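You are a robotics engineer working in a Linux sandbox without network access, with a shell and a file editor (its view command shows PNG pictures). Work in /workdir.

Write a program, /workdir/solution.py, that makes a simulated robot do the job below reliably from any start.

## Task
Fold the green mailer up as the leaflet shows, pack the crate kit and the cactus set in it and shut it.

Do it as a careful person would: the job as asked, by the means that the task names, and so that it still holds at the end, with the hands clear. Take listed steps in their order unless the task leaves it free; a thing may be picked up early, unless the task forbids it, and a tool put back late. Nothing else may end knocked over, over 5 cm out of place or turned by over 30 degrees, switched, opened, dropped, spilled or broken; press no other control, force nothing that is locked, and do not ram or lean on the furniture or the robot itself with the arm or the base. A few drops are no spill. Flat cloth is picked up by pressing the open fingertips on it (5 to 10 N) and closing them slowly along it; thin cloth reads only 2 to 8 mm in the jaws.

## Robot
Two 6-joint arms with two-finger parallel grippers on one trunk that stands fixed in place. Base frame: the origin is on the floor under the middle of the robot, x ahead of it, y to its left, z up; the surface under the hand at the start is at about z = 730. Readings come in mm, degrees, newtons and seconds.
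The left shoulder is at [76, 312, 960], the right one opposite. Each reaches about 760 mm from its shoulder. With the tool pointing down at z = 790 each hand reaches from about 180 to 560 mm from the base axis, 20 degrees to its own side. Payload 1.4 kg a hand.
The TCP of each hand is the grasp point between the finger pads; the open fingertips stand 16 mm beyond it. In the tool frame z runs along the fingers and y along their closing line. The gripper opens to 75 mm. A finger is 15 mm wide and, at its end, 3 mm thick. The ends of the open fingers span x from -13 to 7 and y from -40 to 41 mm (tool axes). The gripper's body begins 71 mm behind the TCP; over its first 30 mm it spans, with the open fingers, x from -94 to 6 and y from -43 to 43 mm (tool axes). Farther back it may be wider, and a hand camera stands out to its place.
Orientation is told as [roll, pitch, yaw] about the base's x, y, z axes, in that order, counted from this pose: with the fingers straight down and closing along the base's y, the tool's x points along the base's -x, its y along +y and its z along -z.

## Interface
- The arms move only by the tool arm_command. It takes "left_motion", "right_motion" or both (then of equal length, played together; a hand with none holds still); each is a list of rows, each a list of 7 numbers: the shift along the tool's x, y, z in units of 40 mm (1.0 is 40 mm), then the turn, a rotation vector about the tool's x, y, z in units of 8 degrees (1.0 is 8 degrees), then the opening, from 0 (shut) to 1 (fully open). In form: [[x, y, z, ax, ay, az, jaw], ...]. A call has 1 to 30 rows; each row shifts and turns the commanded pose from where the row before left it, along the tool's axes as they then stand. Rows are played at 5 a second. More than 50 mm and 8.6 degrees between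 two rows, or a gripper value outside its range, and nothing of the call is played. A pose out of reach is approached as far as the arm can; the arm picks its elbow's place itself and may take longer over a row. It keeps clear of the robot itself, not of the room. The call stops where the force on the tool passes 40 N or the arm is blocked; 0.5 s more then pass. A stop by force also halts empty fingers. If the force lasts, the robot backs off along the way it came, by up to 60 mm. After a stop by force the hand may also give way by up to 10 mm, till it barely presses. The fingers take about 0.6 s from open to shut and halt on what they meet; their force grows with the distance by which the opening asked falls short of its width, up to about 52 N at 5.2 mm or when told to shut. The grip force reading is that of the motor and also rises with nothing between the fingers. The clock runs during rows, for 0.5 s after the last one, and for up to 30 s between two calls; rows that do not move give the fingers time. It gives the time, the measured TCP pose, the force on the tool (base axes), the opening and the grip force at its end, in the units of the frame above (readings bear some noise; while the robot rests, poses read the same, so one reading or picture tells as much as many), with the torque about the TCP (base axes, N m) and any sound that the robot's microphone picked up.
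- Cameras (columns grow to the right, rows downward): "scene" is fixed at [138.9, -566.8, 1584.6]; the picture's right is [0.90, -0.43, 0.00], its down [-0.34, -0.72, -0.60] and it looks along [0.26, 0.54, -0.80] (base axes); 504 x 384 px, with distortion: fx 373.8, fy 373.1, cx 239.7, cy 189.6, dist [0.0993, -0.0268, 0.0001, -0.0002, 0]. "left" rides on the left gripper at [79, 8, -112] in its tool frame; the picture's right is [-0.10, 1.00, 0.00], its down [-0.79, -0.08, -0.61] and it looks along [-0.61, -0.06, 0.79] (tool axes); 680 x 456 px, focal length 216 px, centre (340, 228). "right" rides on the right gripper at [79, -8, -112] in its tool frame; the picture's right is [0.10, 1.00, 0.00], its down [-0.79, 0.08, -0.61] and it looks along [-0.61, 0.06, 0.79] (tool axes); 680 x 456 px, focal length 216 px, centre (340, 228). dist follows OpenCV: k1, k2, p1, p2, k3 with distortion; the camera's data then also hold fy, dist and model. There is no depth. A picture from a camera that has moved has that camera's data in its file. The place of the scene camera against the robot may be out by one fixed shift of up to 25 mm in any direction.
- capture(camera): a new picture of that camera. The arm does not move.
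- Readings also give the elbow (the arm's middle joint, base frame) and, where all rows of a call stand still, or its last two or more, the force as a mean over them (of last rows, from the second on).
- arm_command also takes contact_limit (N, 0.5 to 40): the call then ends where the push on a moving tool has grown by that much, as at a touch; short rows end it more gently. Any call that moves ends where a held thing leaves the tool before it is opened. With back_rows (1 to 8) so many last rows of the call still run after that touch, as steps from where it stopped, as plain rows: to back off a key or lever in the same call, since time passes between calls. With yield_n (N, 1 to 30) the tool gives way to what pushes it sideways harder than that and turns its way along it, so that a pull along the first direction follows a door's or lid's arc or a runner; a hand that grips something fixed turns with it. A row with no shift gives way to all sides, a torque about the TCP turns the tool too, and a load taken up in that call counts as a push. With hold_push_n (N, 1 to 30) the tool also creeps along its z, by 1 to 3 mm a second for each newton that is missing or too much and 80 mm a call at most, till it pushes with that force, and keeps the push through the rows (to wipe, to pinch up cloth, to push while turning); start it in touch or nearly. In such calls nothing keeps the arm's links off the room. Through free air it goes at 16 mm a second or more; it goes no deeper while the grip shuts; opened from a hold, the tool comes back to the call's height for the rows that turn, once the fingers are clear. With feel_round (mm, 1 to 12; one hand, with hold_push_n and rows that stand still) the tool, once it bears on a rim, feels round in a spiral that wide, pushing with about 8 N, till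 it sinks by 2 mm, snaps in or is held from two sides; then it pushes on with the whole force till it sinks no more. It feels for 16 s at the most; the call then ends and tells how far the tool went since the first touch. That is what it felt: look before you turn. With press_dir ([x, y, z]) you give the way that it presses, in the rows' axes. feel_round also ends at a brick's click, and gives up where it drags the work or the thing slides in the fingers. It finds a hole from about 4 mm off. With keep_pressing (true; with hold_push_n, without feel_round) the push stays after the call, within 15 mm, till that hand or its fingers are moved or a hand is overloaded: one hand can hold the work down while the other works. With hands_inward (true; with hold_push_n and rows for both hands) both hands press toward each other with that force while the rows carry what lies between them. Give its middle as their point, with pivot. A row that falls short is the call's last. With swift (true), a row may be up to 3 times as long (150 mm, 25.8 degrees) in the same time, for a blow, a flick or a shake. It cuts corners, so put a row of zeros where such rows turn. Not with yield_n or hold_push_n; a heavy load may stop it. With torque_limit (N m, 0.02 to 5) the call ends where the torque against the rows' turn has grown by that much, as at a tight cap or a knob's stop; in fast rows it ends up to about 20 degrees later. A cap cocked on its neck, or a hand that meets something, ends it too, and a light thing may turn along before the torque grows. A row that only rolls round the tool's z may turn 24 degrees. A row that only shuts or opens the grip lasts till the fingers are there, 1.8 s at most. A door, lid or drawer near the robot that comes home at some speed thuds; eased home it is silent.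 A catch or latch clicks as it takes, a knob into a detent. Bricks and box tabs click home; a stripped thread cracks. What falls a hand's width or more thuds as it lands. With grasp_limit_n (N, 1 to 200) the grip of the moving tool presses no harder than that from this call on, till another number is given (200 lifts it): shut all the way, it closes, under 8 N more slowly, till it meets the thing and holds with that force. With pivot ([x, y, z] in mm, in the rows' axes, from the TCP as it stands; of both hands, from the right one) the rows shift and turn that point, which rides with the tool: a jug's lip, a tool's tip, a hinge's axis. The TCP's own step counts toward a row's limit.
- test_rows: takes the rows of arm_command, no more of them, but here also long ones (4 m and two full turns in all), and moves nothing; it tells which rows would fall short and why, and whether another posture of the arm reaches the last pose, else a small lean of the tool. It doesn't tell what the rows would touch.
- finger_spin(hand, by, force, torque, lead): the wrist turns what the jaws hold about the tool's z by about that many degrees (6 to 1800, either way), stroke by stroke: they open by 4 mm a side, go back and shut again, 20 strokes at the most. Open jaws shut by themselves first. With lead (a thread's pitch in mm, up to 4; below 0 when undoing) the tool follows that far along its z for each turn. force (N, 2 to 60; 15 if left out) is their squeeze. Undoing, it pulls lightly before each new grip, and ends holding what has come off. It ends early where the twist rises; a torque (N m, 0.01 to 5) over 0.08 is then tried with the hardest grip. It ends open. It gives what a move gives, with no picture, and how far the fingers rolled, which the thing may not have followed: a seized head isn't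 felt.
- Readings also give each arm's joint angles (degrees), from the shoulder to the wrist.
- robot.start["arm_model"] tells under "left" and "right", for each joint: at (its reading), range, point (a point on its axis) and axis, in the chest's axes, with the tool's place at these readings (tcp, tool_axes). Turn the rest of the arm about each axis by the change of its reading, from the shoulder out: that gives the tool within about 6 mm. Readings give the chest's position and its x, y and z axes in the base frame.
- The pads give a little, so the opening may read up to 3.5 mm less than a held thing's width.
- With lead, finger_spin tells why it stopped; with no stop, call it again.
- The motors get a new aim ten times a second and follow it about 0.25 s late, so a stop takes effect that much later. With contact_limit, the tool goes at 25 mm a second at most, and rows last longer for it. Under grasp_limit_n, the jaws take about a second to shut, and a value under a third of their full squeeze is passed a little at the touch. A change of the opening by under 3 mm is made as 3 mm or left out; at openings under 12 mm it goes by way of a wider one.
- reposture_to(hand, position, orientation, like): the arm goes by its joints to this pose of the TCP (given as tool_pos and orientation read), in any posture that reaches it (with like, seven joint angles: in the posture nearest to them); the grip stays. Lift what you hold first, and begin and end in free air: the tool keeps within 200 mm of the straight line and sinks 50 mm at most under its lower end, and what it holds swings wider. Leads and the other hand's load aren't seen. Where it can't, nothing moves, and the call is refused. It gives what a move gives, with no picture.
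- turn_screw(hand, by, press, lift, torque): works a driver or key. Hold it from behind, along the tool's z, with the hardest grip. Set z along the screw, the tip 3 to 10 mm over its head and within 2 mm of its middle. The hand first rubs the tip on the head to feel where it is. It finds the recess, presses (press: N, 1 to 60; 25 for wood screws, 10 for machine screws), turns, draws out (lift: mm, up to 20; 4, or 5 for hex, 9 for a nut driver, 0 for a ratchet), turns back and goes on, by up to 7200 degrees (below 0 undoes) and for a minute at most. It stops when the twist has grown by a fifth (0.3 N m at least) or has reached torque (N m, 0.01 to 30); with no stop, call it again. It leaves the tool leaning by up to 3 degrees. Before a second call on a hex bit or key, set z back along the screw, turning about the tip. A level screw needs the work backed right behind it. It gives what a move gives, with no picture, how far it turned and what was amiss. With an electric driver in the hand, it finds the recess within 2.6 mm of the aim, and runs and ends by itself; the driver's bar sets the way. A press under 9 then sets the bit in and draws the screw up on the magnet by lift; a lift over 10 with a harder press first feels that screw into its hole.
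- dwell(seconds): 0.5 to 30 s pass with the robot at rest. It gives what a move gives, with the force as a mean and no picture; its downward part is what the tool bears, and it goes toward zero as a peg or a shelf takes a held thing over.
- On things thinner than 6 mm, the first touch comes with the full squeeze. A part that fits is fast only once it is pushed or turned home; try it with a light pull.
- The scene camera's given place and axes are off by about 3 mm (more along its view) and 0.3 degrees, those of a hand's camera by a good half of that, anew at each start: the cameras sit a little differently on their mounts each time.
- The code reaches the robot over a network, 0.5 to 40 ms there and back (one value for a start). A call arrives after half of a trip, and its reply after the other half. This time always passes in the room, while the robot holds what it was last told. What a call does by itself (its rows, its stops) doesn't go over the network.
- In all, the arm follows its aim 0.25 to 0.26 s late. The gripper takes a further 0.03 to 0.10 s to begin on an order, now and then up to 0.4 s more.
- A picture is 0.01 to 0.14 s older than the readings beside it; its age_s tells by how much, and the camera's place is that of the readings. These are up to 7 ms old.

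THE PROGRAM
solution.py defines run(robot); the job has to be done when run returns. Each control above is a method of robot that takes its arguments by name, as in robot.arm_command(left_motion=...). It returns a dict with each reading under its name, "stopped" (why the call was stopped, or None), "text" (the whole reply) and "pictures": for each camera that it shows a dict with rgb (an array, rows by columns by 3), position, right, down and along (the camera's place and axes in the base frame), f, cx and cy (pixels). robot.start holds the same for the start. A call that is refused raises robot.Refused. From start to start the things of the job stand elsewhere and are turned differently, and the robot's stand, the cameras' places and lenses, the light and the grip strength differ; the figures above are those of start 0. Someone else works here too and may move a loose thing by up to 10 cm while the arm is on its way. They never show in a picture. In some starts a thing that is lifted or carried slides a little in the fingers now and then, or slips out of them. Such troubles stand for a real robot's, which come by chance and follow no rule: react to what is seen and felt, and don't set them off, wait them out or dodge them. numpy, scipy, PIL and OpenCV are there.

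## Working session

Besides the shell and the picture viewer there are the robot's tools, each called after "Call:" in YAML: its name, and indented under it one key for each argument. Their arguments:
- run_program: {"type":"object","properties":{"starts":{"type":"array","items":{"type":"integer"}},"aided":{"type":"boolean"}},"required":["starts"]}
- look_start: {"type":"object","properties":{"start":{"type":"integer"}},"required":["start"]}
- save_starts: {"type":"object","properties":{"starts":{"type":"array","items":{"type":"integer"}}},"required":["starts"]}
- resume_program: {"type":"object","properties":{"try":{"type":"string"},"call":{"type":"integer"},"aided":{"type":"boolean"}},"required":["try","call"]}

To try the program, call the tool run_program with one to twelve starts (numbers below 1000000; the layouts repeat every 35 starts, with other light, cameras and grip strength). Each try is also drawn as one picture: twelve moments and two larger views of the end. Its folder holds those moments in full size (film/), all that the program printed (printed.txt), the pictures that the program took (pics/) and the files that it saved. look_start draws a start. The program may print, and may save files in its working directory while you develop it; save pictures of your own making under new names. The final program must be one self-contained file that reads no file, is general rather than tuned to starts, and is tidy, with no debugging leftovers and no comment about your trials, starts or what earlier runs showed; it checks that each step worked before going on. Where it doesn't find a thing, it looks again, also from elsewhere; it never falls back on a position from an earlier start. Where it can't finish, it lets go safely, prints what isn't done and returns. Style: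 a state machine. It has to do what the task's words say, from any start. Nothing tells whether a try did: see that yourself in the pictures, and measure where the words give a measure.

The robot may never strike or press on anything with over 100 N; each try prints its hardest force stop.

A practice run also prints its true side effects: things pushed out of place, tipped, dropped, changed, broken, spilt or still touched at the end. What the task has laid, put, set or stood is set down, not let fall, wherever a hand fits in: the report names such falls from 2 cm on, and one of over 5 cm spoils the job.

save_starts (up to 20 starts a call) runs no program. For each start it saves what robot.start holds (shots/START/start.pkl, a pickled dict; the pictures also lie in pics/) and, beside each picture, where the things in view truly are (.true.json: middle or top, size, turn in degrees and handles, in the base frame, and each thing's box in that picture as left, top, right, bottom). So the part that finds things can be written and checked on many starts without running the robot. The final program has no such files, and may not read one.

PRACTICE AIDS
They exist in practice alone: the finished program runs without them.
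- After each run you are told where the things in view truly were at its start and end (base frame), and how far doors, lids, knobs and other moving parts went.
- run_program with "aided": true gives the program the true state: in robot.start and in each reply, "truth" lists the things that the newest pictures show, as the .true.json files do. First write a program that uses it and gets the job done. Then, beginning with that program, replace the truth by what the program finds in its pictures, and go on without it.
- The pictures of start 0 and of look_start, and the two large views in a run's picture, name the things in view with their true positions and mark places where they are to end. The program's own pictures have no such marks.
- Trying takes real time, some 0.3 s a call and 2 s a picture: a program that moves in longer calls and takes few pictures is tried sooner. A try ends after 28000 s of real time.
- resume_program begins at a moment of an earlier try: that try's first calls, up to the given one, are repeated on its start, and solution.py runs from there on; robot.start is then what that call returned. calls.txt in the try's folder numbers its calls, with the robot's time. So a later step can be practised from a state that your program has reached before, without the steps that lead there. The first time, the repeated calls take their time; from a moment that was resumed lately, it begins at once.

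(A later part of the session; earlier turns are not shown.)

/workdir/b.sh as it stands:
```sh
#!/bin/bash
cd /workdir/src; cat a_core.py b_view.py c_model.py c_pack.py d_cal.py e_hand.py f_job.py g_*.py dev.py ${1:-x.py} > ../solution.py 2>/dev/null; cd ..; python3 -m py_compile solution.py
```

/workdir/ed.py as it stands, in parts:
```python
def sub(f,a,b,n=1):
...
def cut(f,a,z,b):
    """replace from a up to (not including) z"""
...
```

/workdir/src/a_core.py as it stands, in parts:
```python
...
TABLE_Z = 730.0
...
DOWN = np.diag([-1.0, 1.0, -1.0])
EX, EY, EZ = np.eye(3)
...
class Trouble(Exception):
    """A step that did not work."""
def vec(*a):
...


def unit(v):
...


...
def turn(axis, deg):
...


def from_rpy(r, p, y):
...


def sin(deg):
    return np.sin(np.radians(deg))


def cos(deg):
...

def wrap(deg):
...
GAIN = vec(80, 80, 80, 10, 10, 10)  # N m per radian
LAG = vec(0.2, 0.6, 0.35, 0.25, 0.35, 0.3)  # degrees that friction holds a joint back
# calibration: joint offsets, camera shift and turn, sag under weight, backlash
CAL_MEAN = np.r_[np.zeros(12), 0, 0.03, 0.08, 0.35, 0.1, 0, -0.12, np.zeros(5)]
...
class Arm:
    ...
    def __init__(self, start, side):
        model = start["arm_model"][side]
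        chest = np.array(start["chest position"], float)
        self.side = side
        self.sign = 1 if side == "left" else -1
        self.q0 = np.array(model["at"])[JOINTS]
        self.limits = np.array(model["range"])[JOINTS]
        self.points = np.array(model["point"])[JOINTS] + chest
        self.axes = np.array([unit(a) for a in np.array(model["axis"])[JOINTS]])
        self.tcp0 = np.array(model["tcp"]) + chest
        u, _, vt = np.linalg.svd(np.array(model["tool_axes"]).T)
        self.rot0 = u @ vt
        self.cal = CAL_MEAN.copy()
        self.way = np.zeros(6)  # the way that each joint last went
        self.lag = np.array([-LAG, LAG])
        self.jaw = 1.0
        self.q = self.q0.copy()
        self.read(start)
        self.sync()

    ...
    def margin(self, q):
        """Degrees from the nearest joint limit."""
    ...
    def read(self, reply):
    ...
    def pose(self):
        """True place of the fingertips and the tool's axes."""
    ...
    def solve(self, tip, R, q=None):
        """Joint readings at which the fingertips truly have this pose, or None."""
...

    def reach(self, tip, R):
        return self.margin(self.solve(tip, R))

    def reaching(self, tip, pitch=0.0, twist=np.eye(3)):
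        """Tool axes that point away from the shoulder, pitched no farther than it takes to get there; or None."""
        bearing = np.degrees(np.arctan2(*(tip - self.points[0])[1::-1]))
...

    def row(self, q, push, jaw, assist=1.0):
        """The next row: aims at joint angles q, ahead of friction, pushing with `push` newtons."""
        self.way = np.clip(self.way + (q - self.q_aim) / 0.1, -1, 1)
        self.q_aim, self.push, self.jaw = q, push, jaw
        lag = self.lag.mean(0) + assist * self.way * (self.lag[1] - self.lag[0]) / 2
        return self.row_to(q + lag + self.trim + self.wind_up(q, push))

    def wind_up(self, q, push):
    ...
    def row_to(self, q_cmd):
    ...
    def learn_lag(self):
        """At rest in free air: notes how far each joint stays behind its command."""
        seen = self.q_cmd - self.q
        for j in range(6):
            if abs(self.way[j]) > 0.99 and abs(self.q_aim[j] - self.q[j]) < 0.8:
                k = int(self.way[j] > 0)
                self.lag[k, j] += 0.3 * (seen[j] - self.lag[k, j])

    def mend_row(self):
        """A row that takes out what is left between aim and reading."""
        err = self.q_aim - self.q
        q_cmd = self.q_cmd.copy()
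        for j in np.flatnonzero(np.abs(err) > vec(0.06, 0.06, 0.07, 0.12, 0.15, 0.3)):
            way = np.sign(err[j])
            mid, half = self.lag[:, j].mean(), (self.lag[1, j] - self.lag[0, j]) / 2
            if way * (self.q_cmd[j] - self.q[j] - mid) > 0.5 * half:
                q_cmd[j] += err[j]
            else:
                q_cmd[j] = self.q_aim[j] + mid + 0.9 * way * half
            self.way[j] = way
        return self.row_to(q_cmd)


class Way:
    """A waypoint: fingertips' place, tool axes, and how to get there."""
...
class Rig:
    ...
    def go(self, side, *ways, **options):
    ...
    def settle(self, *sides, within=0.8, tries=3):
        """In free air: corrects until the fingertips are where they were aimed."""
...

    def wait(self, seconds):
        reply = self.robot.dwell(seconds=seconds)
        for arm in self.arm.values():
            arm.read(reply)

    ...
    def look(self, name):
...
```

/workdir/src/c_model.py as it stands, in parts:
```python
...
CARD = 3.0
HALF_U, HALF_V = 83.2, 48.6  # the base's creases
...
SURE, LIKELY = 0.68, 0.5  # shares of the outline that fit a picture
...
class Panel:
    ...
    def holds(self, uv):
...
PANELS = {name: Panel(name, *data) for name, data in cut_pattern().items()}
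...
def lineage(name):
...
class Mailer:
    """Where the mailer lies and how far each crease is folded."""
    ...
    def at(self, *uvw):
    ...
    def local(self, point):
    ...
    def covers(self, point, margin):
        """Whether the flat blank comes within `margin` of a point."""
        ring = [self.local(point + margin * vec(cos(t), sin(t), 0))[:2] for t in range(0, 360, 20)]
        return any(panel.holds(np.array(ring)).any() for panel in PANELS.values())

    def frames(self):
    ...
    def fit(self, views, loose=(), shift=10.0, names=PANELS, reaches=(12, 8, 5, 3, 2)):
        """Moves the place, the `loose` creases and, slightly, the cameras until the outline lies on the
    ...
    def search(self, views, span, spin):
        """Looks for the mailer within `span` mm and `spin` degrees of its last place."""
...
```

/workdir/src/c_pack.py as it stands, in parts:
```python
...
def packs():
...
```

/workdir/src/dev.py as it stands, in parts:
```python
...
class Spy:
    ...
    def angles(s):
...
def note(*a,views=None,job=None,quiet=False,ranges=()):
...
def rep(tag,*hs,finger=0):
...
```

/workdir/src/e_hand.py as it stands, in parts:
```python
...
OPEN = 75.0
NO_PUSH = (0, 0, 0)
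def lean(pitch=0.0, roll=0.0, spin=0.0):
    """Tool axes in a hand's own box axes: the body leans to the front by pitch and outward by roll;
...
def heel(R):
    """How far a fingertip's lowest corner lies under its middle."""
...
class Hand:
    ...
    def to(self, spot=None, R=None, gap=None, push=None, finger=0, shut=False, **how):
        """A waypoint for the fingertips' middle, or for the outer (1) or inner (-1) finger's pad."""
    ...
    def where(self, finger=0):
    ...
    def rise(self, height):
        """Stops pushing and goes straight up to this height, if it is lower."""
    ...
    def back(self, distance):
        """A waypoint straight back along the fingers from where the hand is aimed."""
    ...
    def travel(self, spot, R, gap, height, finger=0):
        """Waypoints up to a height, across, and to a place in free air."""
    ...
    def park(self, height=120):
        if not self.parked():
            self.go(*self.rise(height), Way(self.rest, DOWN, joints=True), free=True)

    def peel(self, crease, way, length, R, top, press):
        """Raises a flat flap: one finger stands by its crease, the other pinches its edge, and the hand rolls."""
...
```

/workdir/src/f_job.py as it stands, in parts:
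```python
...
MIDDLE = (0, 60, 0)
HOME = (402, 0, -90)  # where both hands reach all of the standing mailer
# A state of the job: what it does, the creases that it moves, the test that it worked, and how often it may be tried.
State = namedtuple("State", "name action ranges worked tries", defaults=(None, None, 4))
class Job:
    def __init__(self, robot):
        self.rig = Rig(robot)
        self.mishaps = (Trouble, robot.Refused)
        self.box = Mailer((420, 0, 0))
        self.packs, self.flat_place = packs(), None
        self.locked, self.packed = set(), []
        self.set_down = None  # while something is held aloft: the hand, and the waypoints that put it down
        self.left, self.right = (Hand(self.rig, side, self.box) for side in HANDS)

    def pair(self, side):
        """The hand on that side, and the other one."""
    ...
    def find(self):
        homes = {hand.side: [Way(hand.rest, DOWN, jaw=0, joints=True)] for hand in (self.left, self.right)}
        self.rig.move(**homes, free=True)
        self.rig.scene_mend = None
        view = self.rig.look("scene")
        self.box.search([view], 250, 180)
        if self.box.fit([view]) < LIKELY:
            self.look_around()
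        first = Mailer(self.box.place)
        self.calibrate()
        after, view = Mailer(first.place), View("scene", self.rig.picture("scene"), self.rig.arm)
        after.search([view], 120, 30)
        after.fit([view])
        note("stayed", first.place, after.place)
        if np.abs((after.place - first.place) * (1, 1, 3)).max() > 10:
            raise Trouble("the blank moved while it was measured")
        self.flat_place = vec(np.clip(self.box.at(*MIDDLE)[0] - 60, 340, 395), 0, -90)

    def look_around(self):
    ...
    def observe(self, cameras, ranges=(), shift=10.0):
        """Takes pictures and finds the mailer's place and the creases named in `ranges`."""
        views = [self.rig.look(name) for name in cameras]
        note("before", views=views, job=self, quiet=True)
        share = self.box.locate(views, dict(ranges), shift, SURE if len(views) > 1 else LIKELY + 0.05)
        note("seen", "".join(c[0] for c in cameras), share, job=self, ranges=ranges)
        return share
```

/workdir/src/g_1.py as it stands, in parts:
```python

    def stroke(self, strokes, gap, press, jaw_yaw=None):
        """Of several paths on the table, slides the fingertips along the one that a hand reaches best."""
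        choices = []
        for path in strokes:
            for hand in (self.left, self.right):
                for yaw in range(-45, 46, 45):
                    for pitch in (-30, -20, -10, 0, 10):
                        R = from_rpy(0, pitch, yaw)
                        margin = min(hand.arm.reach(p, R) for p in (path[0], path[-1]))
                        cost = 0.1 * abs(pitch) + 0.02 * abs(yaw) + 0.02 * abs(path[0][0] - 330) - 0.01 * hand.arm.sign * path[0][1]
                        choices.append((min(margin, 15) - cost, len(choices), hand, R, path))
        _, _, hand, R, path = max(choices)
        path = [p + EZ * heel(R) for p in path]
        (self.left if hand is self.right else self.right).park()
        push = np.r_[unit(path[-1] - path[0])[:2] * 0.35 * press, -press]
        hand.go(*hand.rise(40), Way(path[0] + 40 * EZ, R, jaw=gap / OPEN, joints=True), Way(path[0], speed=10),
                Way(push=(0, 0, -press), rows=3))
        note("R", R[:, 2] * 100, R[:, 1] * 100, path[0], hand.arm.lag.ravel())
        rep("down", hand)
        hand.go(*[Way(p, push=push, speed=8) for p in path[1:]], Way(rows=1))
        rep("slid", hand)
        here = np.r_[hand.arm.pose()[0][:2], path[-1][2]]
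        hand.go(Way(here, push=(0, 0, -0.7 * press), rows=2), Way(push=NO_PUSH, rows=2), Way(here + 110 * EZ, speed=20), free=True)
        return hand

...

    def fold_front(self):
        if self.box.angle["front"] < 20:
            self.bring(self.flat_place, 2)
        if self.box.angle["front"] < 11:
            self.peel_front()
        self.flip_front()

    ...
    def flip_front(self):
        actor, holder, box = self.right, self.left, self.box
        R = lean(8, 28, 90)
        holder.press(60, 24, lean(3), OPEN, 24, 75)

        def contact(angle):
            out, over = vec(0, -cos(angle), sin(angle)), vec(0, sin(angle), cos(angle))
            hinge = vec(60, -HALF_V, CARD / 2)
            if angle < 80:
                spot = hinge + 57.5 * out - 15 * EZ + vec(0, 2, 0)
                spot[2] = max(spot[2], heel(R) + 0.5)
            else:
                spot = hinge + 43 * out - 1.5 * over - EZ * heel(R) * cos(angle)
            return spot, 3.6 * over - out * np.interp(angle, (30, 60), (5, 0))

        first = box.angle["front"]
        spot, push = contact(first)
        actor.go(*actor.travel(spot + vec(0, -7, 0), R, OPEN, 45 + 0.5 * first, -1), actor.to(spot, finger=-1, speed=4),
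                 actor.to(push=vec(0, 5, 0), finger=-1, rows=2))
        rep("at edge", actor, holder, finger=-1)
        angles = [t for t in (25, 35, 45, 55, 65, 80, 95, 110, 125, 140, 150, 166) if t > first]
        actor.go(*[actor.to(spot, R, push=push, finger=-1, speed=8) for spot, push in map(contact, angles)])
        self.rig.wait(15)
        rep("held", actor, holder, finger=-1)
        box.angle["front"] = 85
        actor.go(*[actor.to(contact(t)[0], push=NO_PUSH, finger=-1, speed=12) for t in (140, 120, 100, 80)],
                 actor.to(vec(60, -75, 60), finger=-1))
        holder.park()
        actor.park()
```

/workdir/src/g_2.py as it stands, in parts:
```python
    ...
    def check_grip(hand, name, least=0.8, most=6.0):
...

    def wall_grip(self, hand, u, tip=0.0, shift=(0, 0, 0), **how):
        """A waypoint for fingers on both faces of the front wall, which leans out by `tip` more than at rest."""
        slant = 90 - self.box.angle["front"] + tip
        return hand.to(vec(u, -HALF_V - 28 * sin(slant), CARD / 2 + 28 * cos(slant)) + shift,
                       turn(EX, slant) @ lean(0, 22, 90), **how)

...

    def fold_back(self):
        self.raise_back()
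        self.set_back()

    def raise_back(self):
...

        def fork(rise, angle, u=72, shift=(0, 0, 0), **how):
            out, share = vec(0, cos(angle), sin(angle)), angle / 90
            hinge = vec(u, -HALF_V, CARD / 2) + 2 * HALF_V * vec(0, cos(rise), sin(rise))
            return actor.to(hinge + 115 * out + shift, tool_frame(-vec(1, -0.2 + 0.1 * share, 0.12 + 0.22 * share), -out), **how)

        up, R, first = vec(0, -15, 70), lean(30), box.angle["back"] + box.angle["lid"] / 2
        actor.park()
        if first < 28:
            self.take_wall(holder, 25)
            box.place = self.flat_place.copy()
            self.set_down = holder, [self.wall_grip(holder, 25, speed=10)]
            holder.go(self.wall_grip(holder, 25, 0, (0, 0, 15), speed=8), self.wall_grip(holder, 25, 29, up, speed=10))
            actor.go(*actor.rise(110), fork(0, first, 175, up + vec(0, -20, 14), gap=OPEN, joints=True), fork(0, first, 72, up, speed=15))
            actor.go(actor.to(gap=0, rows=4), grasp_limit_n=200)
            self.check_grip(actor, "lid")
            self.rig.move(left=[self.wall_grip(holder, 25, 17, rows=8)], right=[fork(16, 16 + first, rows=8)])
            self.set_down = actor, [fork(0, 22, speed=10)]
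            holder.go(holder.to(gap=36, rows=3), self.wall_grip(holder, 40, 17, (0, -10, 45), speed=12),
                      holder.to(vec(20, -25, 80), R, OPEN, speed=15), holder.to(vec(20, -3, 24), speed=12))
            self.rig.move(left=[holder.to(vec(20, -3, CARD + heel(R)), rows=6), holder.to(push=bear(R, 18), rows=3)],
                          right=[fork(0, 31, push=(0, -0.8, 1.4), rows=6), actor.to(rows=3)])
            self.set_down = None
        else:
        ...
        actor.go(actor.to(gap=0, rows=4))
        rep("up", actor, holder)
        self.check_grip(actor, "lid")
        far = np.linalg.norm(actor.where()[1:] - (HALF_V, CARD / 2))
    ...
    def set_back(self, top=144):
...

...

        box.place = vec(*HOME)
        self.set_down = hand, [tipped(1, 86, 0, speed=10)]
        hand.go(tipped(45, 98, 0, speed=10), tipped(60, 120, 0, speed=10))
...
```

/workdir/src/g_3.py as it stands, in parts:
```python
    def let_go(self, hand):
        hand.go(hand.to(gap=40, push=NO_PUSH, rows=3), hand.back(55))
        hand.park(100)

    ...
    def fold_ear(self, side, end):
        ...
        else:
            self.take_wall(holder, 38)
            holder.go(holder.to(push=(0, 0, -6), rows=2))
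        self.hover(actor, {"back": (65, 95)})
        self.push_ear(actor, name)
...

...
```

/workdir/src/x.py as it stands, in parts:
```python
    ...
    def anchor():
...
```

```bash
cd /workdir && cat src/x.py; ls runs | tail -14; grep -v "^   #" runs/073_*79*/log.txt | cut -c1-190 | tail -90
```

```text
@guard
def run(robot):
    j=new(robot);rig=j.rig
    rig.move(**{h.side:[Way(h.rest,DOWN,jaw=0,joints=True)] for h in(j.left,j.right)})
    q=rig.arm['right'].q.copy();rig.wait(2);log('creep',(rig.arm['right'].q-q)*100)
    drift(j,'first')
    def anchor():
        for s,a in rig.arm.items():
            p,R=a.cmd;M=R@DOWN.T
            rpy=np.degrees([np.arctan2(M[2,1],M[2,2]),-np.arcsin(M[2,0]),np.arctan2(M[1,0],M[0,0])])
            t=rig.robot.t
            r=rig.robot.reposture_to(hand=s,position=p.tolist(),orientation=rpy.tolist(),like=rig.reply[s+'_joint angles']);a.read(r)
            log(r['t']-t,r['text'][:0],[l for l in r['text'].split('\n') if not l.startswith(('left_','right_','chest','t:'))],a.read_pose[0]-p)
    anchor();drift(j,'anchored')
    for a in rig.arm.values(): a.cmd=(a.cmd[0]+vec(5,0,5),turn(EY,1)@a.cmd[1])
    drift(j,'spoilt');anchor();drift(j,'anchored')
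    for k in range(3):
        j.right.go(Way(vec(420,-60,800),from_rpy(20,-20,50),joints=True));j.right.park()
        j.left.go(Way(vec(420,60,800),from_rpy(20,-20,50),joints=True));j.left.park()
    q=rig.arm['left'].q.copy();rig.wait(2);log('creep',(rig.arm['left'].q-q)*100)
    drift(j,'moved')
    j.right.go(Way(vec(420,-260,770),DOWN,joints=True),Way(vec(420,-260,730),speed=10),Way(push=(0,0,-22),rows=3));j.right.go(Way(rows=3));j.right.park()
    drift(j,'pressed')
072_start27
072_start35
073_start72
073_start75
073_start76
073_start79
073_start81
073_start83
073_start84
073_start97
074_start97
075_start11
076_start76
077_start0
CK s4 fold the back wall call 89 t 202 21:19 cpu 12
91 took l:(26,-52,30) e(-0,-1,-0) F(1,-0,0) g2 :: F=82 |429,6,-87
99 up r:(80,53,109) e(8,6,-7) F(3,4,-0) g3 l:(15,-5,4) e(-5,-2,-2) F(-2,-4,18) g75 :: F=77 B=70 lid=18 Lw=-5 Rw=15 |389,-16,-86
103 lid l:(16,45,166) e(0,-1,-3) F(1,-2,0) g2 :: B=60 lid=13 tuck=-2 Lw=-1 Rw=7 |387,-1,-91 tilt 15
111 held l:(9,-69,81) e(-6,2,6) F(-1,1,4) g2 :: B=139 lid=14 tuck=-1 Lbe=-6 Rbe=-6 Rw=5 |418,-14,-89
117 seen lrs 0.93 [400.2  -8.  -90.3] F~75 B~81 lid~6 Rw~0 ::  |409,-4,-90
CK s5 fold the right back ear call 117 t 293 21:24 cpu 15
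119 lid l:(28,45,137) e(2,-4,-5) F(-0,3,5) g2 :: B=86 lid=6 Lbe=-1 Rbe=-1 |409,-4,-89
121 seen r 0.88 [394.8  -7.1 -89.9] B~85 Rw~0 ::  |409,-4,-89
130 157 r:(53,29,14) e(2,-1,-2) F(0,-2,1) g0 :: Rbe=152 |407,-4,-89
138 seen lrs 0.93 [396.2  -6.5 -90.1] F~75 B~82 Rbe~92 Rw~0 ::  |406,-3,-90
CK s6 fold the left back ear call 138 t 347 21:26 cpu 18
140 lid r:(26,46,139) e(1,-4,-3) F(-0,1,2) g2 :: Rbe=91 |405,-3,-90
142 seen l 0.50 [396.7  -5.4 -88.4] B~87 Rw~0 ::  |405,-3,-90
153 157 l:(50,30,17) e(-1,1,1) F(0,-2,2) g0 :: Lbe=169 |403,-4,-90
161 seen lrs 0.95 [393.1  -7.1 -90.3] F~75 B~82 Lbe~100 Rw~0 ::  |402,-4,-90
CK s7 fold the left front ear call 161 t 406 21:29 cpu 25
163 took r:(40,-55,28) e(1,-0,-1) F(0,0,0) g2 :: F=74 B=80 Lbe=101 |408,-4,-90
166 seen l 0.58 [398.6  -7.4 -88.8] B~81 ::  |407,-4,-90
178 144 l:(57,-34,16) e(1,-5,-2) F(1,0,-0) g0 :: Lfe=148 |411,-8,-92
186 seen lrs 0.93 [400.5 -12.9 -91.9] F~71 B~78 Lfe~79 Rw~0 :: Lfe=88 |411,-9,-91
CK s8 fold the right front ear call 186 t 458 21:32 cpu 27
190 took l:(39,-56,28) e(-2,-1,-0) F(0,1,1) g2 :: F=71 B=78 |417,-8,-91
193 seen r 0.74 [405.7  -8.1 -92.8] B~78 Lfe~79 Rw~0 ::  |415,-7,-91
202 144 r:(59,-34,15) e(3,-3,-3) F(1,1,-0) g0 :: Rfe=144 |416,-3,-90
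210 seen lrs 0.91 [405.2  -7.1 -90.4] F~70 B~77 Lfe~79 Rfe~1 Rw~0 :: Rfe=86 |416,-3,-90
CK r210 RETRY the card does not stay folded call 210 t 509 21:34 cpu 29
213 took l:(33,-52,33) e(-4,5,3) F(1,-0,1) g2 :: F=69 B=72 |430,-14,-89
216 seen r 0.89 [415.2 -17.2 -89.7] B~70 Lfe~79 Rfe~1 Rw~0 ::  |429,-14,-89
227 144 r:(59,-34,16) e(3,-3,-3) F(0,2,-2) g0 :: Rfe=145 |429,-14,-89
235 seen lrs 0.95 [418.4 -18.5 -89.7] F~68 B~71 Lfe~79 Rfe~88 Rw~0 :: Rfe=86 |429,-14,-89
CK s9 roll the right side call 235 t 562 21:36 cpu 31
237 seen r 0.98 [416.  -17.  -89.7] F~68 Lfe~79 Rw~0 ::  |429,-14,-89
239 took r:(15,-59,27) e(0,-0,-0) F(1,-1,1) g2 ::  |430,-14,-89
245 seen lrs 0.90 [404.1  -2.4 -90.1] Lfe~79 Rw~0 ::  |415,2,-89
247 lid l:(27,49,137) e(1,-2,-5) F(0,-1,3) g2 :: B=84 |415,2,-89
249 seen r 0.92 [401.1  -1.4 -89.9] B~84 Lfe~79 Rw~0 ::  |415,2,-89
260 up r:(97,-4,107) e(3,-1,-2) F(0,-0,-1) g0 l:(29,69,137) e(6,0,-5) F(2,-1,3) g2 :: B=81 Ro=75 Rt=7 Ri=6 |416,10,-89 tilt 3
261 seen r 0.72 [403.5   7.8 -89.3] B~77 Ro~73 Rw~0 ::  |416,10,-89 tilt 3
263 over r:(48,21,51) e(-3,23,23) F(8,-7,9) g36 :: B=84 lid=9 tuck=1 Ro=86 Rt=78 Ri=48 |422,20,-85
267 shut r:(67,3,26) e(-8,7,7) F(-2,2,1) g9 :: B=82 lid=5 Rfe=90 Ro=90 Rt=66 Ri=114 |414,21,-88 tilt 1
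268 rocked r:(67,-1,20) e(-8,2,2) F(-3,0,12) g9 :: F=68 Rt=76 Ri=104 |414,21,-88 tilt 2
MISHAP a move was cut short: stopped in row 3 (right hand): the force on the tool passed its limit at 40 N (the readings are from after the stop); the comman ['roll_side', 'lock_tab']
CK r275 RETRY a move was cut short: stopped in row 3 (right hand): the force on the tool passed its limit at 40 N (the readings are from after the stop); the commanded pose is now the measur
278 seen lrs 0.54 [396.7  11.9 -90.8] Lfe~79 Ro~88 Rt~58 Ri~54 Rw~0 ::  |413,16,-89
280 lid l:(30,47,134) e(4,-4,-8) F(-0,1,2) g2 :: lid=8 |402,21,-90
282 seen r 0.84 [388.6  16.9 -90.9] B~83 Lfe~79 Rt~58 Ri~54 Rw~0 ::  |402,20,-90
284 up r:(68,-9,63) e(2,-5,-3) F(1,0,-2) g74 l:(25,70,133) e(2,-0,-9) F(-0,-1,1) g2 :: lid=5 |404,21,-91 tilt 3
285 seen r 0.66 [395.6  19.9 -90.9] B~80 Ro~90 Rt~58 Ri~54 Rw~0 ::  |404,21,-91 tilt 3
287 over r:(52,10,42) e(1,12,15) F(7,-6,8) g36 :: B=84 lid=17 |399,33,-86 tilt 10
291 shut r:(76,-9,16) e(1,-5,-4) F(-2,2,-0) g9 :: lid=3 Rt=71 Ri=109 |406,23,-89 tilt 1
292 rocked r:(68,-13,10) e(-8,-10,-8) F(-4,1,9) g9 :: Rt=76 Ri=104 |406,33,-89 tilt 2
294 shut r:(75,-7,17) e(-0,-4,-2) F(-1,0,-0) g9 :: B=82 Rt=70 Ri=110 |402,24,-89
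295 rocked r:(66,-12,10) e(-9,-9,-8) F(-4,3,11) g9 :: Rt=77 Ri=104 |405,34,-90 tilt 3
297 shut r:(73,-6,18) e(-2,-3,-1) F(-4,2,-1) g9 :: Rt=69 Ri=111 |400,26,-89
298 rocked r:(73,-22,2) e(-2,-19,-16) F(-4,2,13) g9 :: Rt=78 Ri=103 |392,27,-89 tilt 1
MISHAP the right tab is not in its slot ['roll_side']
CK r305 RETRY the right tab is not in its slot call 305 t 741 21:43 cpu 66
308 seen lrs 0.82 [379.2  20.2 -90.1] Lfe~79 Ro~87 Rt~58 Ri~54 Rw~0 :: Rt=76 |392,24,-89
310 seen l 0.82 [374.8  21.1 -90.3] F~73 Lfe~79 Rt~58 Ri~54 ::  |392,24,-89
315 took l:(12,-53,30) e(-3,7,3) F(1,-2,3) g2 :: F=70 Rbe=89 Rt=74 Ri=105 |396,23,-89 tilt 1
324 seen lrs 0.84 [411.7  -0.2 -90.4] Lfe~79 Rt~58 Rw~0 :: Rt=72 |422,4,-90
326 lid l:(28,48,133) e(2,-3,-8) F(-0,-2,2) g2 :: lid=9 Ri=107 |418,4,-89
328 seen r 0.82 [403.3   1.  -90.4] B~83 Lfe~79 Rt~58 Ri~54 Rw~0 ::  |418,4,-89
330 up r:(64,-3,70) e(-1,0,4) F(1,-0,-2) g75 l:(26,69,133) e(4,-0,-9) F(-0,-3,2) g2 :: lid=5 |418,4,-89 tilt 3
331 seen r 0.74 [408.4   1.7 -89.5] B~79 Ro~90 Rt~58 Ri~54 Rw~0 ::  |418,4,-89 tilt 3
333 over r:(50,-4,30) e(-1,-1,3) F(2,-2,0) g36 :: B=85 lid=8 |418,9,-87
337 shut r:(73,-4,21) e(-2,0,2) F(-1,1,0) g9 :: lid=6 Rt=65 Ri=115 |420,8,-88 tilt 1
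338 rocked r:(64,-6,16) e(-12,-3,-2) F(-2,1,9) g9 :: Rt=71 Ri=109 |423,19,-89 tilt 4
340 shut r:(78,-7,17) e(2,-3,-2) F(-1,1,-1) g9 :: B=81 Rt=66 Ri=114 |426,4,-88 tilt 1
341 rocked r:(68,-17,8) e(-7,-14,-10) F(-3,2,12) g9 :: Rt=71 Ri=109 |420,14,-88 tilt 3
343 shut r:(72,-2,23) e(-3,2,4) F(-1,2,-0) g9 :: Rt=63 Ri=117 |421,10,-88 tilt 1
344 rocked r:(70,-10,8) e(-6,-7,-10) F(-4,4,12) g9 :: Rt=72 Ri=108 |422,12,-89 tilt 2
MISHAP the right tab is not in its slot ['roll_side']
CK r351 RETRY the right tab is not in its slot call 351 t 831 21:45 cpu 69
354 seen lrs 0.85 [410.5   4.5 -89.4] Lfe~79 Ro~87 Rt~60 Ri~88 ::  |421,8,-89
356 lid l:(28,48,135) e(2,-3,-6) F(-1,1,2) g2 :: B=83 |419,9,-88
358 seen r 0.90 [403.1   5.6 -89.3] B~83 Lfe~79 Rt~60 Ri~88 ::  |419,9,-88
360 up r:(63,-3,70) e(-2,1,4) F(-1,-0,-1) g75 l:(27,70,135) e(4,0,-7) F(-1,-2,0) g2 ::  |419,9,-88 tilt 4
361 seen r 0.67 [410.5   7.3 -88.5] F~73 B~80 Ro~90 Rt~60 Ri~88 ::  |419,9,-88 tilt 4
363 over r:(55,13,45) e(3,15,18) F(7,-6,8) g36 :: F=68 B=85 lid=13 |420,17,-84 tilt 6
367 shut r:(72,-4,21) e(-3,-0,2) F(-1,1,-0) g8 :: B=82 lid=3 Rt=64 Ri=116 |425,15,-87 tilt 1
368 rocked r:(65,-7,16) e(-11,-4,-2) F(-3,1,10) g9 :: Rt=72 Ri=108 |426,23,-88 tilt 3
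370 shut r:(75,-7,19) e(0,-3,-0) F(-2,2,-2) g9 :: Rt=67 Ri=113 |433,12,-87 tilt 1
371 rocked r:(70,-25,3) e(-5,-22,-15) F(-6,2,9) g9 :: Rt=71 Ri=109 |418,18,-87 tilt 2
373 shut r:(75,-8,19) e(0,-4,-1) F(-3,3,-2) g9 :: B=80 Rt=66 Ri=114 |431,11,-87 tilt 1
374 rocked r:(68,-23,4) e(-8,-20,-14) F(-6,2,11) g9 :: Rt=72 Ri=108 |421,21,-86 tilt 2
MISHAP the right tab is not in its slot ['roll_side']
CK r381 RETRY the right tab is not in its slot call 381 t 900 21:47 cpu 72
GAVE UP
```

```bash
cd /workdir && for d in runs/073_* runs/07[46]_*; do echo $d; grep -A2 "at edge" $d/log.txt | grep -v "^--" | cut -c1-200; done; grep -h "held l" runs/073_*/log.txt | cut -c1-160
```

```text
runs/073_start72
133 at edge r:(61,-100,6) e(1,2,-1) F(1,-6,3) g75 l:(24,24,-1) e(1,-1,-5) F(-0,-1,23) g75 ::  |414,3,-93
135 held r:(61,-18,26) e(1,-11,8) F(2,-4,10) g75 l:(24,24,-1) e(1,-1,-5) F(1,0,23) g75 :: F=142 Lfe=-15 Rfe=-15 |414,3,-93
141 seen lrs 0.93 [410.6  -1.  -92.9] F~83 :: F=84 Lfe=-1 Rfe=-1 |414,3,-92
runs/073_start75
189 at edge r:(61,-100,4) e(2,2,0) F(2,-7,2) g74 l:(22,21,-2) e(-1,-4,-6) F(1,0,22) g75 ::  |408,-8,-93
191 held r:(59,-20,25) e(-1,-12,7) F(2,-4,11) g74 l:(22,21,-2) e(-1,-4,-7) F(-0,-0,23) g75 :: F=141 Lfe=-13 Rfe=-13 |409,-8,-93
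197 seen lrs 0.95 [409.5   2.3 -91.7] F~82 :: F=84 Lfe=-1 Rfe=-1 |408,-8,-93
runs/073_start76
127 at edge r:(58,-101,5) e(-1,1,1) F(0,-5,1) g75 l:(26,23,-3) e(1,-2,-6) F(0,1,23) g75 ::  |411,-6,-92
129 held r:(58,-14,28) e(-2,-6,11) F(3,-4,10) g75 l:(26,24,-2) e(1,-1,-6) F(-1,2,25) g75 :: F=144 Lfe=-21 Rfe=-21 |412,-6,-92
135 seen lrs 0.85 [408.3  -1.1 -90.8] F~84 Lfe~0 Rfe~0 :: Lfe=-8 Rfe=-8 |412,-6,-92
runs/073_start79
81 at edge r:(61,-101,5) e(2,1,1) F(1,-6,4) g75 l:(26,23,-2) e(1,-3,-7) F(-0,-1,23) g73 ::  |424,5,-88
83 held r:(60,-17,28) e(-0,-10,10) F(2,-4,10) g75 l:(26,23,-2) e(1,-3,-7) F(1,1,24) g73 :: F=141 Lfe=-14 Rfe=-14 |424,5,-88
89 seen lrs 0.92 [413.7   1.3 -88.2] F~82 :: Lfe=-1 Rfe=-1 |424,5,-88
runs/073_start81
runs/073_start83
runs/073_start84
runs/073_start97
169 at edge r:(51,-62,18) e(-8,41,20) F(1,-2,-0) g74 l:(23,24,-1) e(-1,-2,-5) F(-0,-1,23) g75 :: F=7 |425,5,-89
171 held r:(66,-1,14) e(6,5,-2) F(0,-1,2) g74 l:(23,23,-2) e(-1,-2,-6) F(1,-1,25) g75 ::  |425,5,-89
177 seen lrs 0.93 [414.5  -2.3 -90.7] F~7 ::  |425,5,-89
191 at edge r:(62,-97,12) e(2,4,3) F(2,-8,2) g75 l:(25,24,-2) e(1,-2,-6) F(1,-1,23) g75 ::  |441,8,-91
193 held r:(61,-15,30) e(2,-8,12) F(2,-5,9) g74 l:(25,24,-2) e(1,-2,-6) F(1,-1,24) g75 :: F=140 Lfe=-12 Rfe=-12 |442,8,-91
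199 seen lrs 0.93 [432.6  -0.5 -92.3] F~82 :: F=84 Lfe=-1 Rfe=-1 |442,8,-91
runs/074_start97
runs/076_start76
163 held l:(12,-69,79) e(-3,2,4) F(-1,2,3) g2 :: B=139 lid=12 tuck=-0 Lbe=-7 Rbe=-7 |404,-7,-89
221 held l:(11,-68,81) e(-4,2,6) F(-1,0,3) g2 :: B=139 lid=12 Lbe=-7 Rbe=-7 Rw=5 |402,-14,-92
111 held l:(9,-69,81) e(-6,2,6) F(-1,1,4) g2 :: B=139 lid=14 tuck=-1 Lbe=-6 Rbe=-6 Rw=5 |418,-14,-89
221 held l:(10,-69,81) e(-5,1,5) F(-0,1,4) g2 :: B=139 Lbe=-6 Rbe=-6 Rw=4 |415,-1,-88grep: runs/076_start76/log.txt: No such file or directory
```

```bash
cd /workdir && cat ed.py && cat > tmp/e1.py <<'EOF'
from ed import *
# ---- core: trunk clearance, anchor, lag
sub('a_core.py','''LAG = vec(0.2, 0.6, 0.35, 0.25, 0.35, 0.3)  # degrees that friction holds a joint back
''','''LAG = vec(0.17, 0.6, 0.3, 0.25, 0.35, 0.2)  # degrees that friction holds a joint back
# corners of the hand and its camera, from the fingertips; they keep ahead of or above the robot's stand
CORNERS = np.array([(x, s * y, -z) for s in (-1, 1) for x, y, z in ((102, 24, 112), (102, 24, 160), (-96, 46, 85), (-96, 46, 120))])
STAND_X, STAND_Z = 190.0, 880.0
''')
sub('a_core.py','''        self.lag = np.array([-LAG, LAG])
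''','''        self.lag = LAG.copy()
''')
sub('a_core.py','''    def reach(self, tip, R):
        return self.margin(self.solve(tip, R))
''','''    def reach(self, tip, R):
        """How much room a pose leaves to the joints' limits and to the stand."""
        corners = tip + CORNERS @ R.T
        return min(self.margin(self.solve(tip, R)), np.maximum(corners[:, 0] - STAND_X, corners[:, 2] - STAND_Z).min() / 2)
''')
sub('a_core.py','''    def row(self, q, push, jaw, assist=1.0):''','''    def row(self, q, push, jaw):''')
sub('a_core.py','''        lag = self.lag.mean(0) + assist * self.way * (self.lag[1] - self.lag[0]) / 2
        return self.row_to(q + lag + self.trim + self.wind_up(q, push))
''','''        return self.row_to(q + self.way * self.lag + self.trim + self.wind_up(q, push))
''')
cut('a_core.py','''        seen = self.q_cmd - self.q
        for j in range(6):''','''    def mend_row(self):''','''        seen = np.clip((self.q_cmd - self.q) * self.way, 0.4 * LAG, 1.8 * LAG)
        moved = (np.abs(self.way) > 0.99) & (np.abs(self.q_aim - self.q) < 0.8)
        self.lag += 0.15 * moved * (seen - self.lag)

''')
sub('a_core.py','''            mid, half = self.lag[:, j].mean(), (self.lag[1, j] - self.lag[0, j]) / 2
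            if way * (self.q_cmd[j] - self.q[j] - mid) > 0.5 * half:
                q_cmd[j] += err[j]
            else:
                q_cmd[j] = self.q_aim[j] + mid + 0.9 * way * half
''','''            if way * (self.q_cmd[j] - self.q[j]) > 0.5 * self.lag[j]:
                q_cmd[j] += err[j]
            else:
                q_cmd[j] = self.q_aim[j] + 0.9 * way * self.lag[j]
''')
sub('a_core.py','''def sin(deg):''','''def to_rpy(R):
    M = R @ DOWN.T
    return np.degrees([np.arctan2(M[2, 1], M[2, 2]), -np.arcsin(M[2, 0]), np.arctan2(M[1, 0], M[0, 0])])


def sin(deg):''')
sub('a_core.py','''    def wait(self, seconds):''','''    def anchor(self, side):
        """In free air: gives the commanded pose outright, since rows only tell its changes and their errors add up."""
        arm = self.arm[side]
        was = arm.q.copy()
        self.reply = self.robot.reposture_to(hand=side, position=arm.cmd[0].tolist(), orientation=to_rpy(arm.cmd[1]).tolist(),
                                             like=self.reply[side + "_joint angles"])
        arm.read(self.reply)
        if np.abs(arm.q - was).max() > 0.2: note("anchor", side, (arm.q - was) * 10)

    def wait(self, seconds):''')
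sub('e_hand.py','''            self.go(*self.rise(height), Way(self.rest, DOWN, joints=True), free=True)
''','''            self.go(*self.rise(height), Way(self.rest, DOWN, joints=True), free=True)
            self.rig.anchor(self.side)
''')
sub('c_model.py','''        """Whether the flat blank comes within `margin` of a point."""
        ring = [self.local(point + margin * vec(cos(t), sin(t), 0))[:2] for t in range(0, 360, 20)]
        return any(panel.holds(np.array(ring)).any() for panel in PANELS.values())
''','''        """Whether a panel that still lies flat comes within `margin` of a point."""
        ring = [self.local(point + margin * vec(cos(t), sin(t), 0))[:2] for t in range(0, 360, 20)]
        return any(panel.holds(np.array(ring)).any() for name, panel in PANELS.items()
                   if all(self.angle[k] < 45 for k in lineage(name)))
''')
# ---- slide
sub('f_job.py','''HOME = (402, 0, -90)  # where both hands reach all of the standing mailer
''','''''')
sub('f_job.py','''        self.packs, self.flat_place = packs(), None
''','''        self.packs, self.views = packs(), []
        self.edge = None  # the table surely reaches this near
        self.flat_place = self.home = None  # where both hands reach all of the flat blank, and of the standing mailer
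''')
sub('f_job.py','''        self.flat_place = vec(np.clip(self.box.at(*MIDDLE)[0] - 60, 340, 395), 0, -90)
''','''        self.edge = min(self.box.place[0], self.box.at(*MIDDLE)[0]) - 120
        self.flat_place = vec(np.clip(self.edge + 65, 365, 405), 0, -90)
        self.home = vec(np.clip(self.edge + 45, 402, 415), 0, -90)
''')
sub('f_job.py','''        views = [self.rig.look(name) for name in cameras]
''','''        self.views = views = [self.rig.look(name) for name in cameras]
''')
cut('g_1.py','''    def stroke(self''','''    def fold_front(self):''','''    def stroke(self, paths, costs, gap, press):
        """Slides the fingertips along the path on the table that suits best; gives the hand and the path's number."""
        choices = []
        for number, (path, cost) in enumerate(zip(paths, costs)):
            x, y, _ = np.transpose(path)
            cost += max(0.0, self.edge + 15 - x.min()) + 0.05 * max(0.0, np.abs(y).max() - 200) + 0.02 * abs(x[0] - 330)
            for hand in (self.left, self.right):
                for yaw in range(-90, 91, 45):
                    for pitch in (-30, -20, -10, 0, 10):
                        R = from_rpy(0, pitch, yaw)
                        room = min(15, *(hand.arm.reach(p, R) for p in (path[0] + 40 * EZ, path[0], path[-1])))
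                        ease = room - 50 * (room < 4) - 0.1 * abs(pitch) - 0.03 * abs(yaw) + 0.01 * hand.arm.sign * y[0]
                        choices.append((ease - cost, len(choices), hand, R, number))
        _, _, hand, R, number = max(choices)
        path = [p + EZ * heel(R) for p in paths[number]]
        self.pair(hand.side)[1].park()
        push = np.r_[unit(path[-1] - path[0])[:2] * 0.35 * press, -press]
        hand.go(*hand.rise(40), Way(path[0] + 40 * EZ, R, jaw=gap / OPEN, joints=True), Way(path[0], speed=10),
                Way(push=(0, 0, -press), rows=3), *[Way(p, push=push, speed=8) for p in path[1:]], Way(rows=1))
        note("stroke", hand.side, number, to_rpy(R), path[0], path[-1], hand.arm.pose()[0])
        here = np.r_[hand.arm.pose()[0][:2], path[-1][2]]
        hand.go(Way(here, push=(0, 0, -0.7 * press), rows=2), Way(push=NO_PUSH, rows=2), Way(here + 30 * EZ, speed=15))
        return hand, number

    def drag(self, shift):
        """Drags the blank under two fingertips, which slip a little."""
        shift = np.r_[shift, 0] * min(1.1, 90 / np.linalg.norm(shift))
        first = self.box.at(0, 10, CARD) - shift / 4
        hand, _ = self.stroke([[first, first + shift]], [0.0], 70, 12)
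        self.box.place = self.box.place + shift * 0.75
        return hand

    def swing(self, spin, middle, doubts):
        """Turns the blank by pushing one of its edges, best one that takes its middle toward the place wanted."""
        box, paths, ends, s = self.box, [], [], np.sign(spin)
        for u, v, *way in PUSHES:
            spot, way = vec(s * u, v, 0), vec(s * way[0], way[1], 0)
            centre = box.at(*(WEIGHT + GYRATION ** 2 / np.cross(spot - WEIGHT, way)[2] * np.cross(EZ, way)))
            paths.append([centre + turn(EZ, t) @ (box.at(*spot) - centre) for t in np.linspace(-3 * s, spin + 2.5 * s, 5)])
            ends.append(Mailer(np.r_[(centre + turn(EZ, spin) @ (box.at(0, 0, 0) - centre))[:2], box.place[2] + spin]))
        hand, number = self.stroke(paths, doubts + [0.15 * np.linalg.norm(end.at(*MIDDLE) - middle) for end in ends], 0, 4)
        box.place = ends[number].place
        return hand, number

    def overlook(self, hand):
        """Finds the flat blank from above."""
        x, y, _ = self.box.at(*MIDDLE)
        tip = vec(np.clip(x - 70, 340, 420), np.clip(y, -60, 60) + 60 * hand.arm.sign, TABLE_Z + 110)
        hand.go(Way(tip, hand.arm.reaching(tip, -10), joints=True), free=True)
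        self.views = [self.rig.look(hand.side)]
        self.box.search(self.views, 48, 16)
        share = self.box.fit(self.views)
        note("moved", share, views=self.views, job=self)
        if share < SURE:
            raise Trouble("the blank is not where it was slid to")

    def bring(self, goal, slack=1):
        """Slides the flat blank to a place, turning it about its middle."""
        middle, doubts = Mailer(goal).at(*MIDDLE), np.zeros(len(PUSHES))
        for _ in range(30):
            spin = wrap(goal[2] - self.box.place[2])
            shift = (middle - self.box.at(*MIDDLE))[:2]
            if np.linalg.norm(shift) > (40 if abs(spin) > 3 * slack else 12 * slack):
                self.overlook(self.drag(shift))
            elif abs(spin) > 3 * slack:
                hand, number = self.swing(np.clip(spin, -24, 24), middle, doubts)
                self.overlook(hand)
                doubts[number] += 8 * (abs(wrap(goal[2] - spin - self.box.place[2])) < 0.3 * min(abs(spin), 24))
            else:
                return
        raise Trouble("the blank does not slide into place")

''')
sub('f_job.py','''# A state of the job''','''WEIGHT, GYRATION = vec(0, 50, 0), 120.0  # where the flat blank's weight lies, and how widely it is spread
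PUSHES = [(182, -51, 0, 1), (-182, 51, 0, -1), (75, 218, -1, 0), (-132, -72, 1, 0)]  # edges that turn it left, and the way to push
# A state of the job''')
# ---- flip
sub('g_1.py','''        angles = [t for t in (25, 35, 45, 55, 65, 80, 95, 110, 125, 140, 150, 166) if t > first]
        actor.go(*[actor.to(spot, R, push=push, finger=-1, speed=8) for spot, push in map(contact, angles)])
        self.rig.wait(15)
''','''        angles = [t for t in (25, 35, 45, 55, 65, 80, 95, 110, 125, 136, 146) if t > first]
        actor.go(*[actor.to(spot, R, push=push, finger=-1, speed=8) for spot, push in map(contact, angles)])
        aim = angles[-1]
        for _ in range(5):  # as far as the ears let it go without bending back
            _, v, w = actor.where(-1)
            aim += np.clip(2 * (138.5 - np.degrees(np.arctan2(w - CARD / 2, -v - HALF_V))), -4, min(8, 166 - aim))
            actor.go(actor.to(contact(aim)[0], finger=-1, rows=3))
        note("aim", aim)
        self.rig.wait(13)
''')
# ---- wall grip, back wall
cut('g_2.py','''    def wall_grip(self''','''    def fold_back(self):''','''    def wall_grip(self, hand, u, tip=0.0, shift=(0, 0, 0), grip=DEEP, **how):
        """A waypoint for fingers on both faces of the front wall, which leans out by `tip` more than at rest."""
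        slant, (height, roll) = 90 - self.box.angle["front"] + tip, grip
        return hand.to(vec(u, -HALF_V - height * sin(slant), CARD / 2 + height * cos(slant)) + shift,
                       turn(EX, slant) @ lean(0, roll, 90), **how)

    def take_wall(self, hand, u, grip=DEEP):
        """Comes down the front wall's slant and grips it."""
        slant = 90 - self.box.angle["front"]
        over = vec(u + 15, -HALF_V - 72 * sin(slant), CARD / 2 + 72 * cos(slant))
        hand.go(*hand.travel(over, turn(EX, slant) @ lean(0, grip[1], 90), 40, 80), self.wall_grip(hand, u, grip=grip, speed=10), free=True)
        self.rig.settle(hand.side, within=1.5)
        hand.go(hand.to(gap=0, rows=4), grasp_limit_n=200)
        rep("took", hand)
        self.check_grip(hand, "front wall")

    def hold_wall(self, hand, u, grip=DEEP):
        """Grips the front wall, stands it upright and presses the mailer on the table."""
        self.take_wall(hand, u, grip)
        self.box.angle["front"] = 88
        hand.go(self.wall_grip(hand, u, grip=grip, push=(0, 0, -6), speed=5, rows=3))

''')
sub('f_job.py','''# A state of the job''','''DEEP, SIDELONG = (28, 22), (42, 50)  # grips on the front wall: the fingertips' height, and the hand's lean
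# A state of the job''')
sub('g_2.py','''        def fork(rise, angle, u=72,''','''        def fork(rise, angle, u=62,''')
sub('g_2.py','''-vec(1, -0.2 + 0.1 * share, 0.12 + 0.22 * share)''','''-vec(1, -0.2 + 0.22 * share, 0.12 + 0.22 * share)''')
sub('g_2.py','''fork(0, first, 72, up, speed=15))
            actor.go(actor.to(gap=0, rows=4), grasp_limit_n=200)
            self.check_grip(actor, "lid")''','''fork(0, first, shift=up, speed=15))
            actor.go(actor.to(gap=0, rows=4), grasp_limit_n=200)
            self.check_grip(actor, "lid", most=14)''')
sub('g_2.py','''        rep("up", actor, holder)
        self.check_grip(actor, "lid")''','''        rep("up", actor, holder)
        self.check_grip(actor, "lid", most=14)''')
sub('g_2.py','''        box.place = vec(*HOME)
''','''        box.place = self.home.copy()
''')
sub('g_3.py','''            self.take_wall(holder, 38)
            holder.go(holder.to(push=(0, 0, -6), rows=2))
''','''            self.hold_wall(holder, 38)
''')
sub('g_3.py','''        hand.go(hand.to(gap=40, push=NO_PUSH, rows=3), hand.back(55))
''','''        hand.go(hand.to(push=NO_PUSH, rows=2), hand.to(gap=44, rows=3), hand.back(55))
        self.box.angle["front"] = min(self.box.angle["front"], 89.5 if self.locked else 80)
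''')
EOF
python3 tmp/e1.py
```

```text
def sub(f,a,b,n=1):
    s=open('/workdir/src/'+f).read();assert a in s,(f,a);open('/workdir/src/'+f,'w').write(s.replace(a,b) if n==0 else s.replace(a,b,n))
def cut(f,a,z,b):
    """replace from a up to (not including) z"""
    s=open('/workdir/src/'+f).read();i=s.index(a);k=s.index(z,i) if z else len(s);open('/workdir/src/'+f,'w').write(s[:i]+b+s[k:])
```

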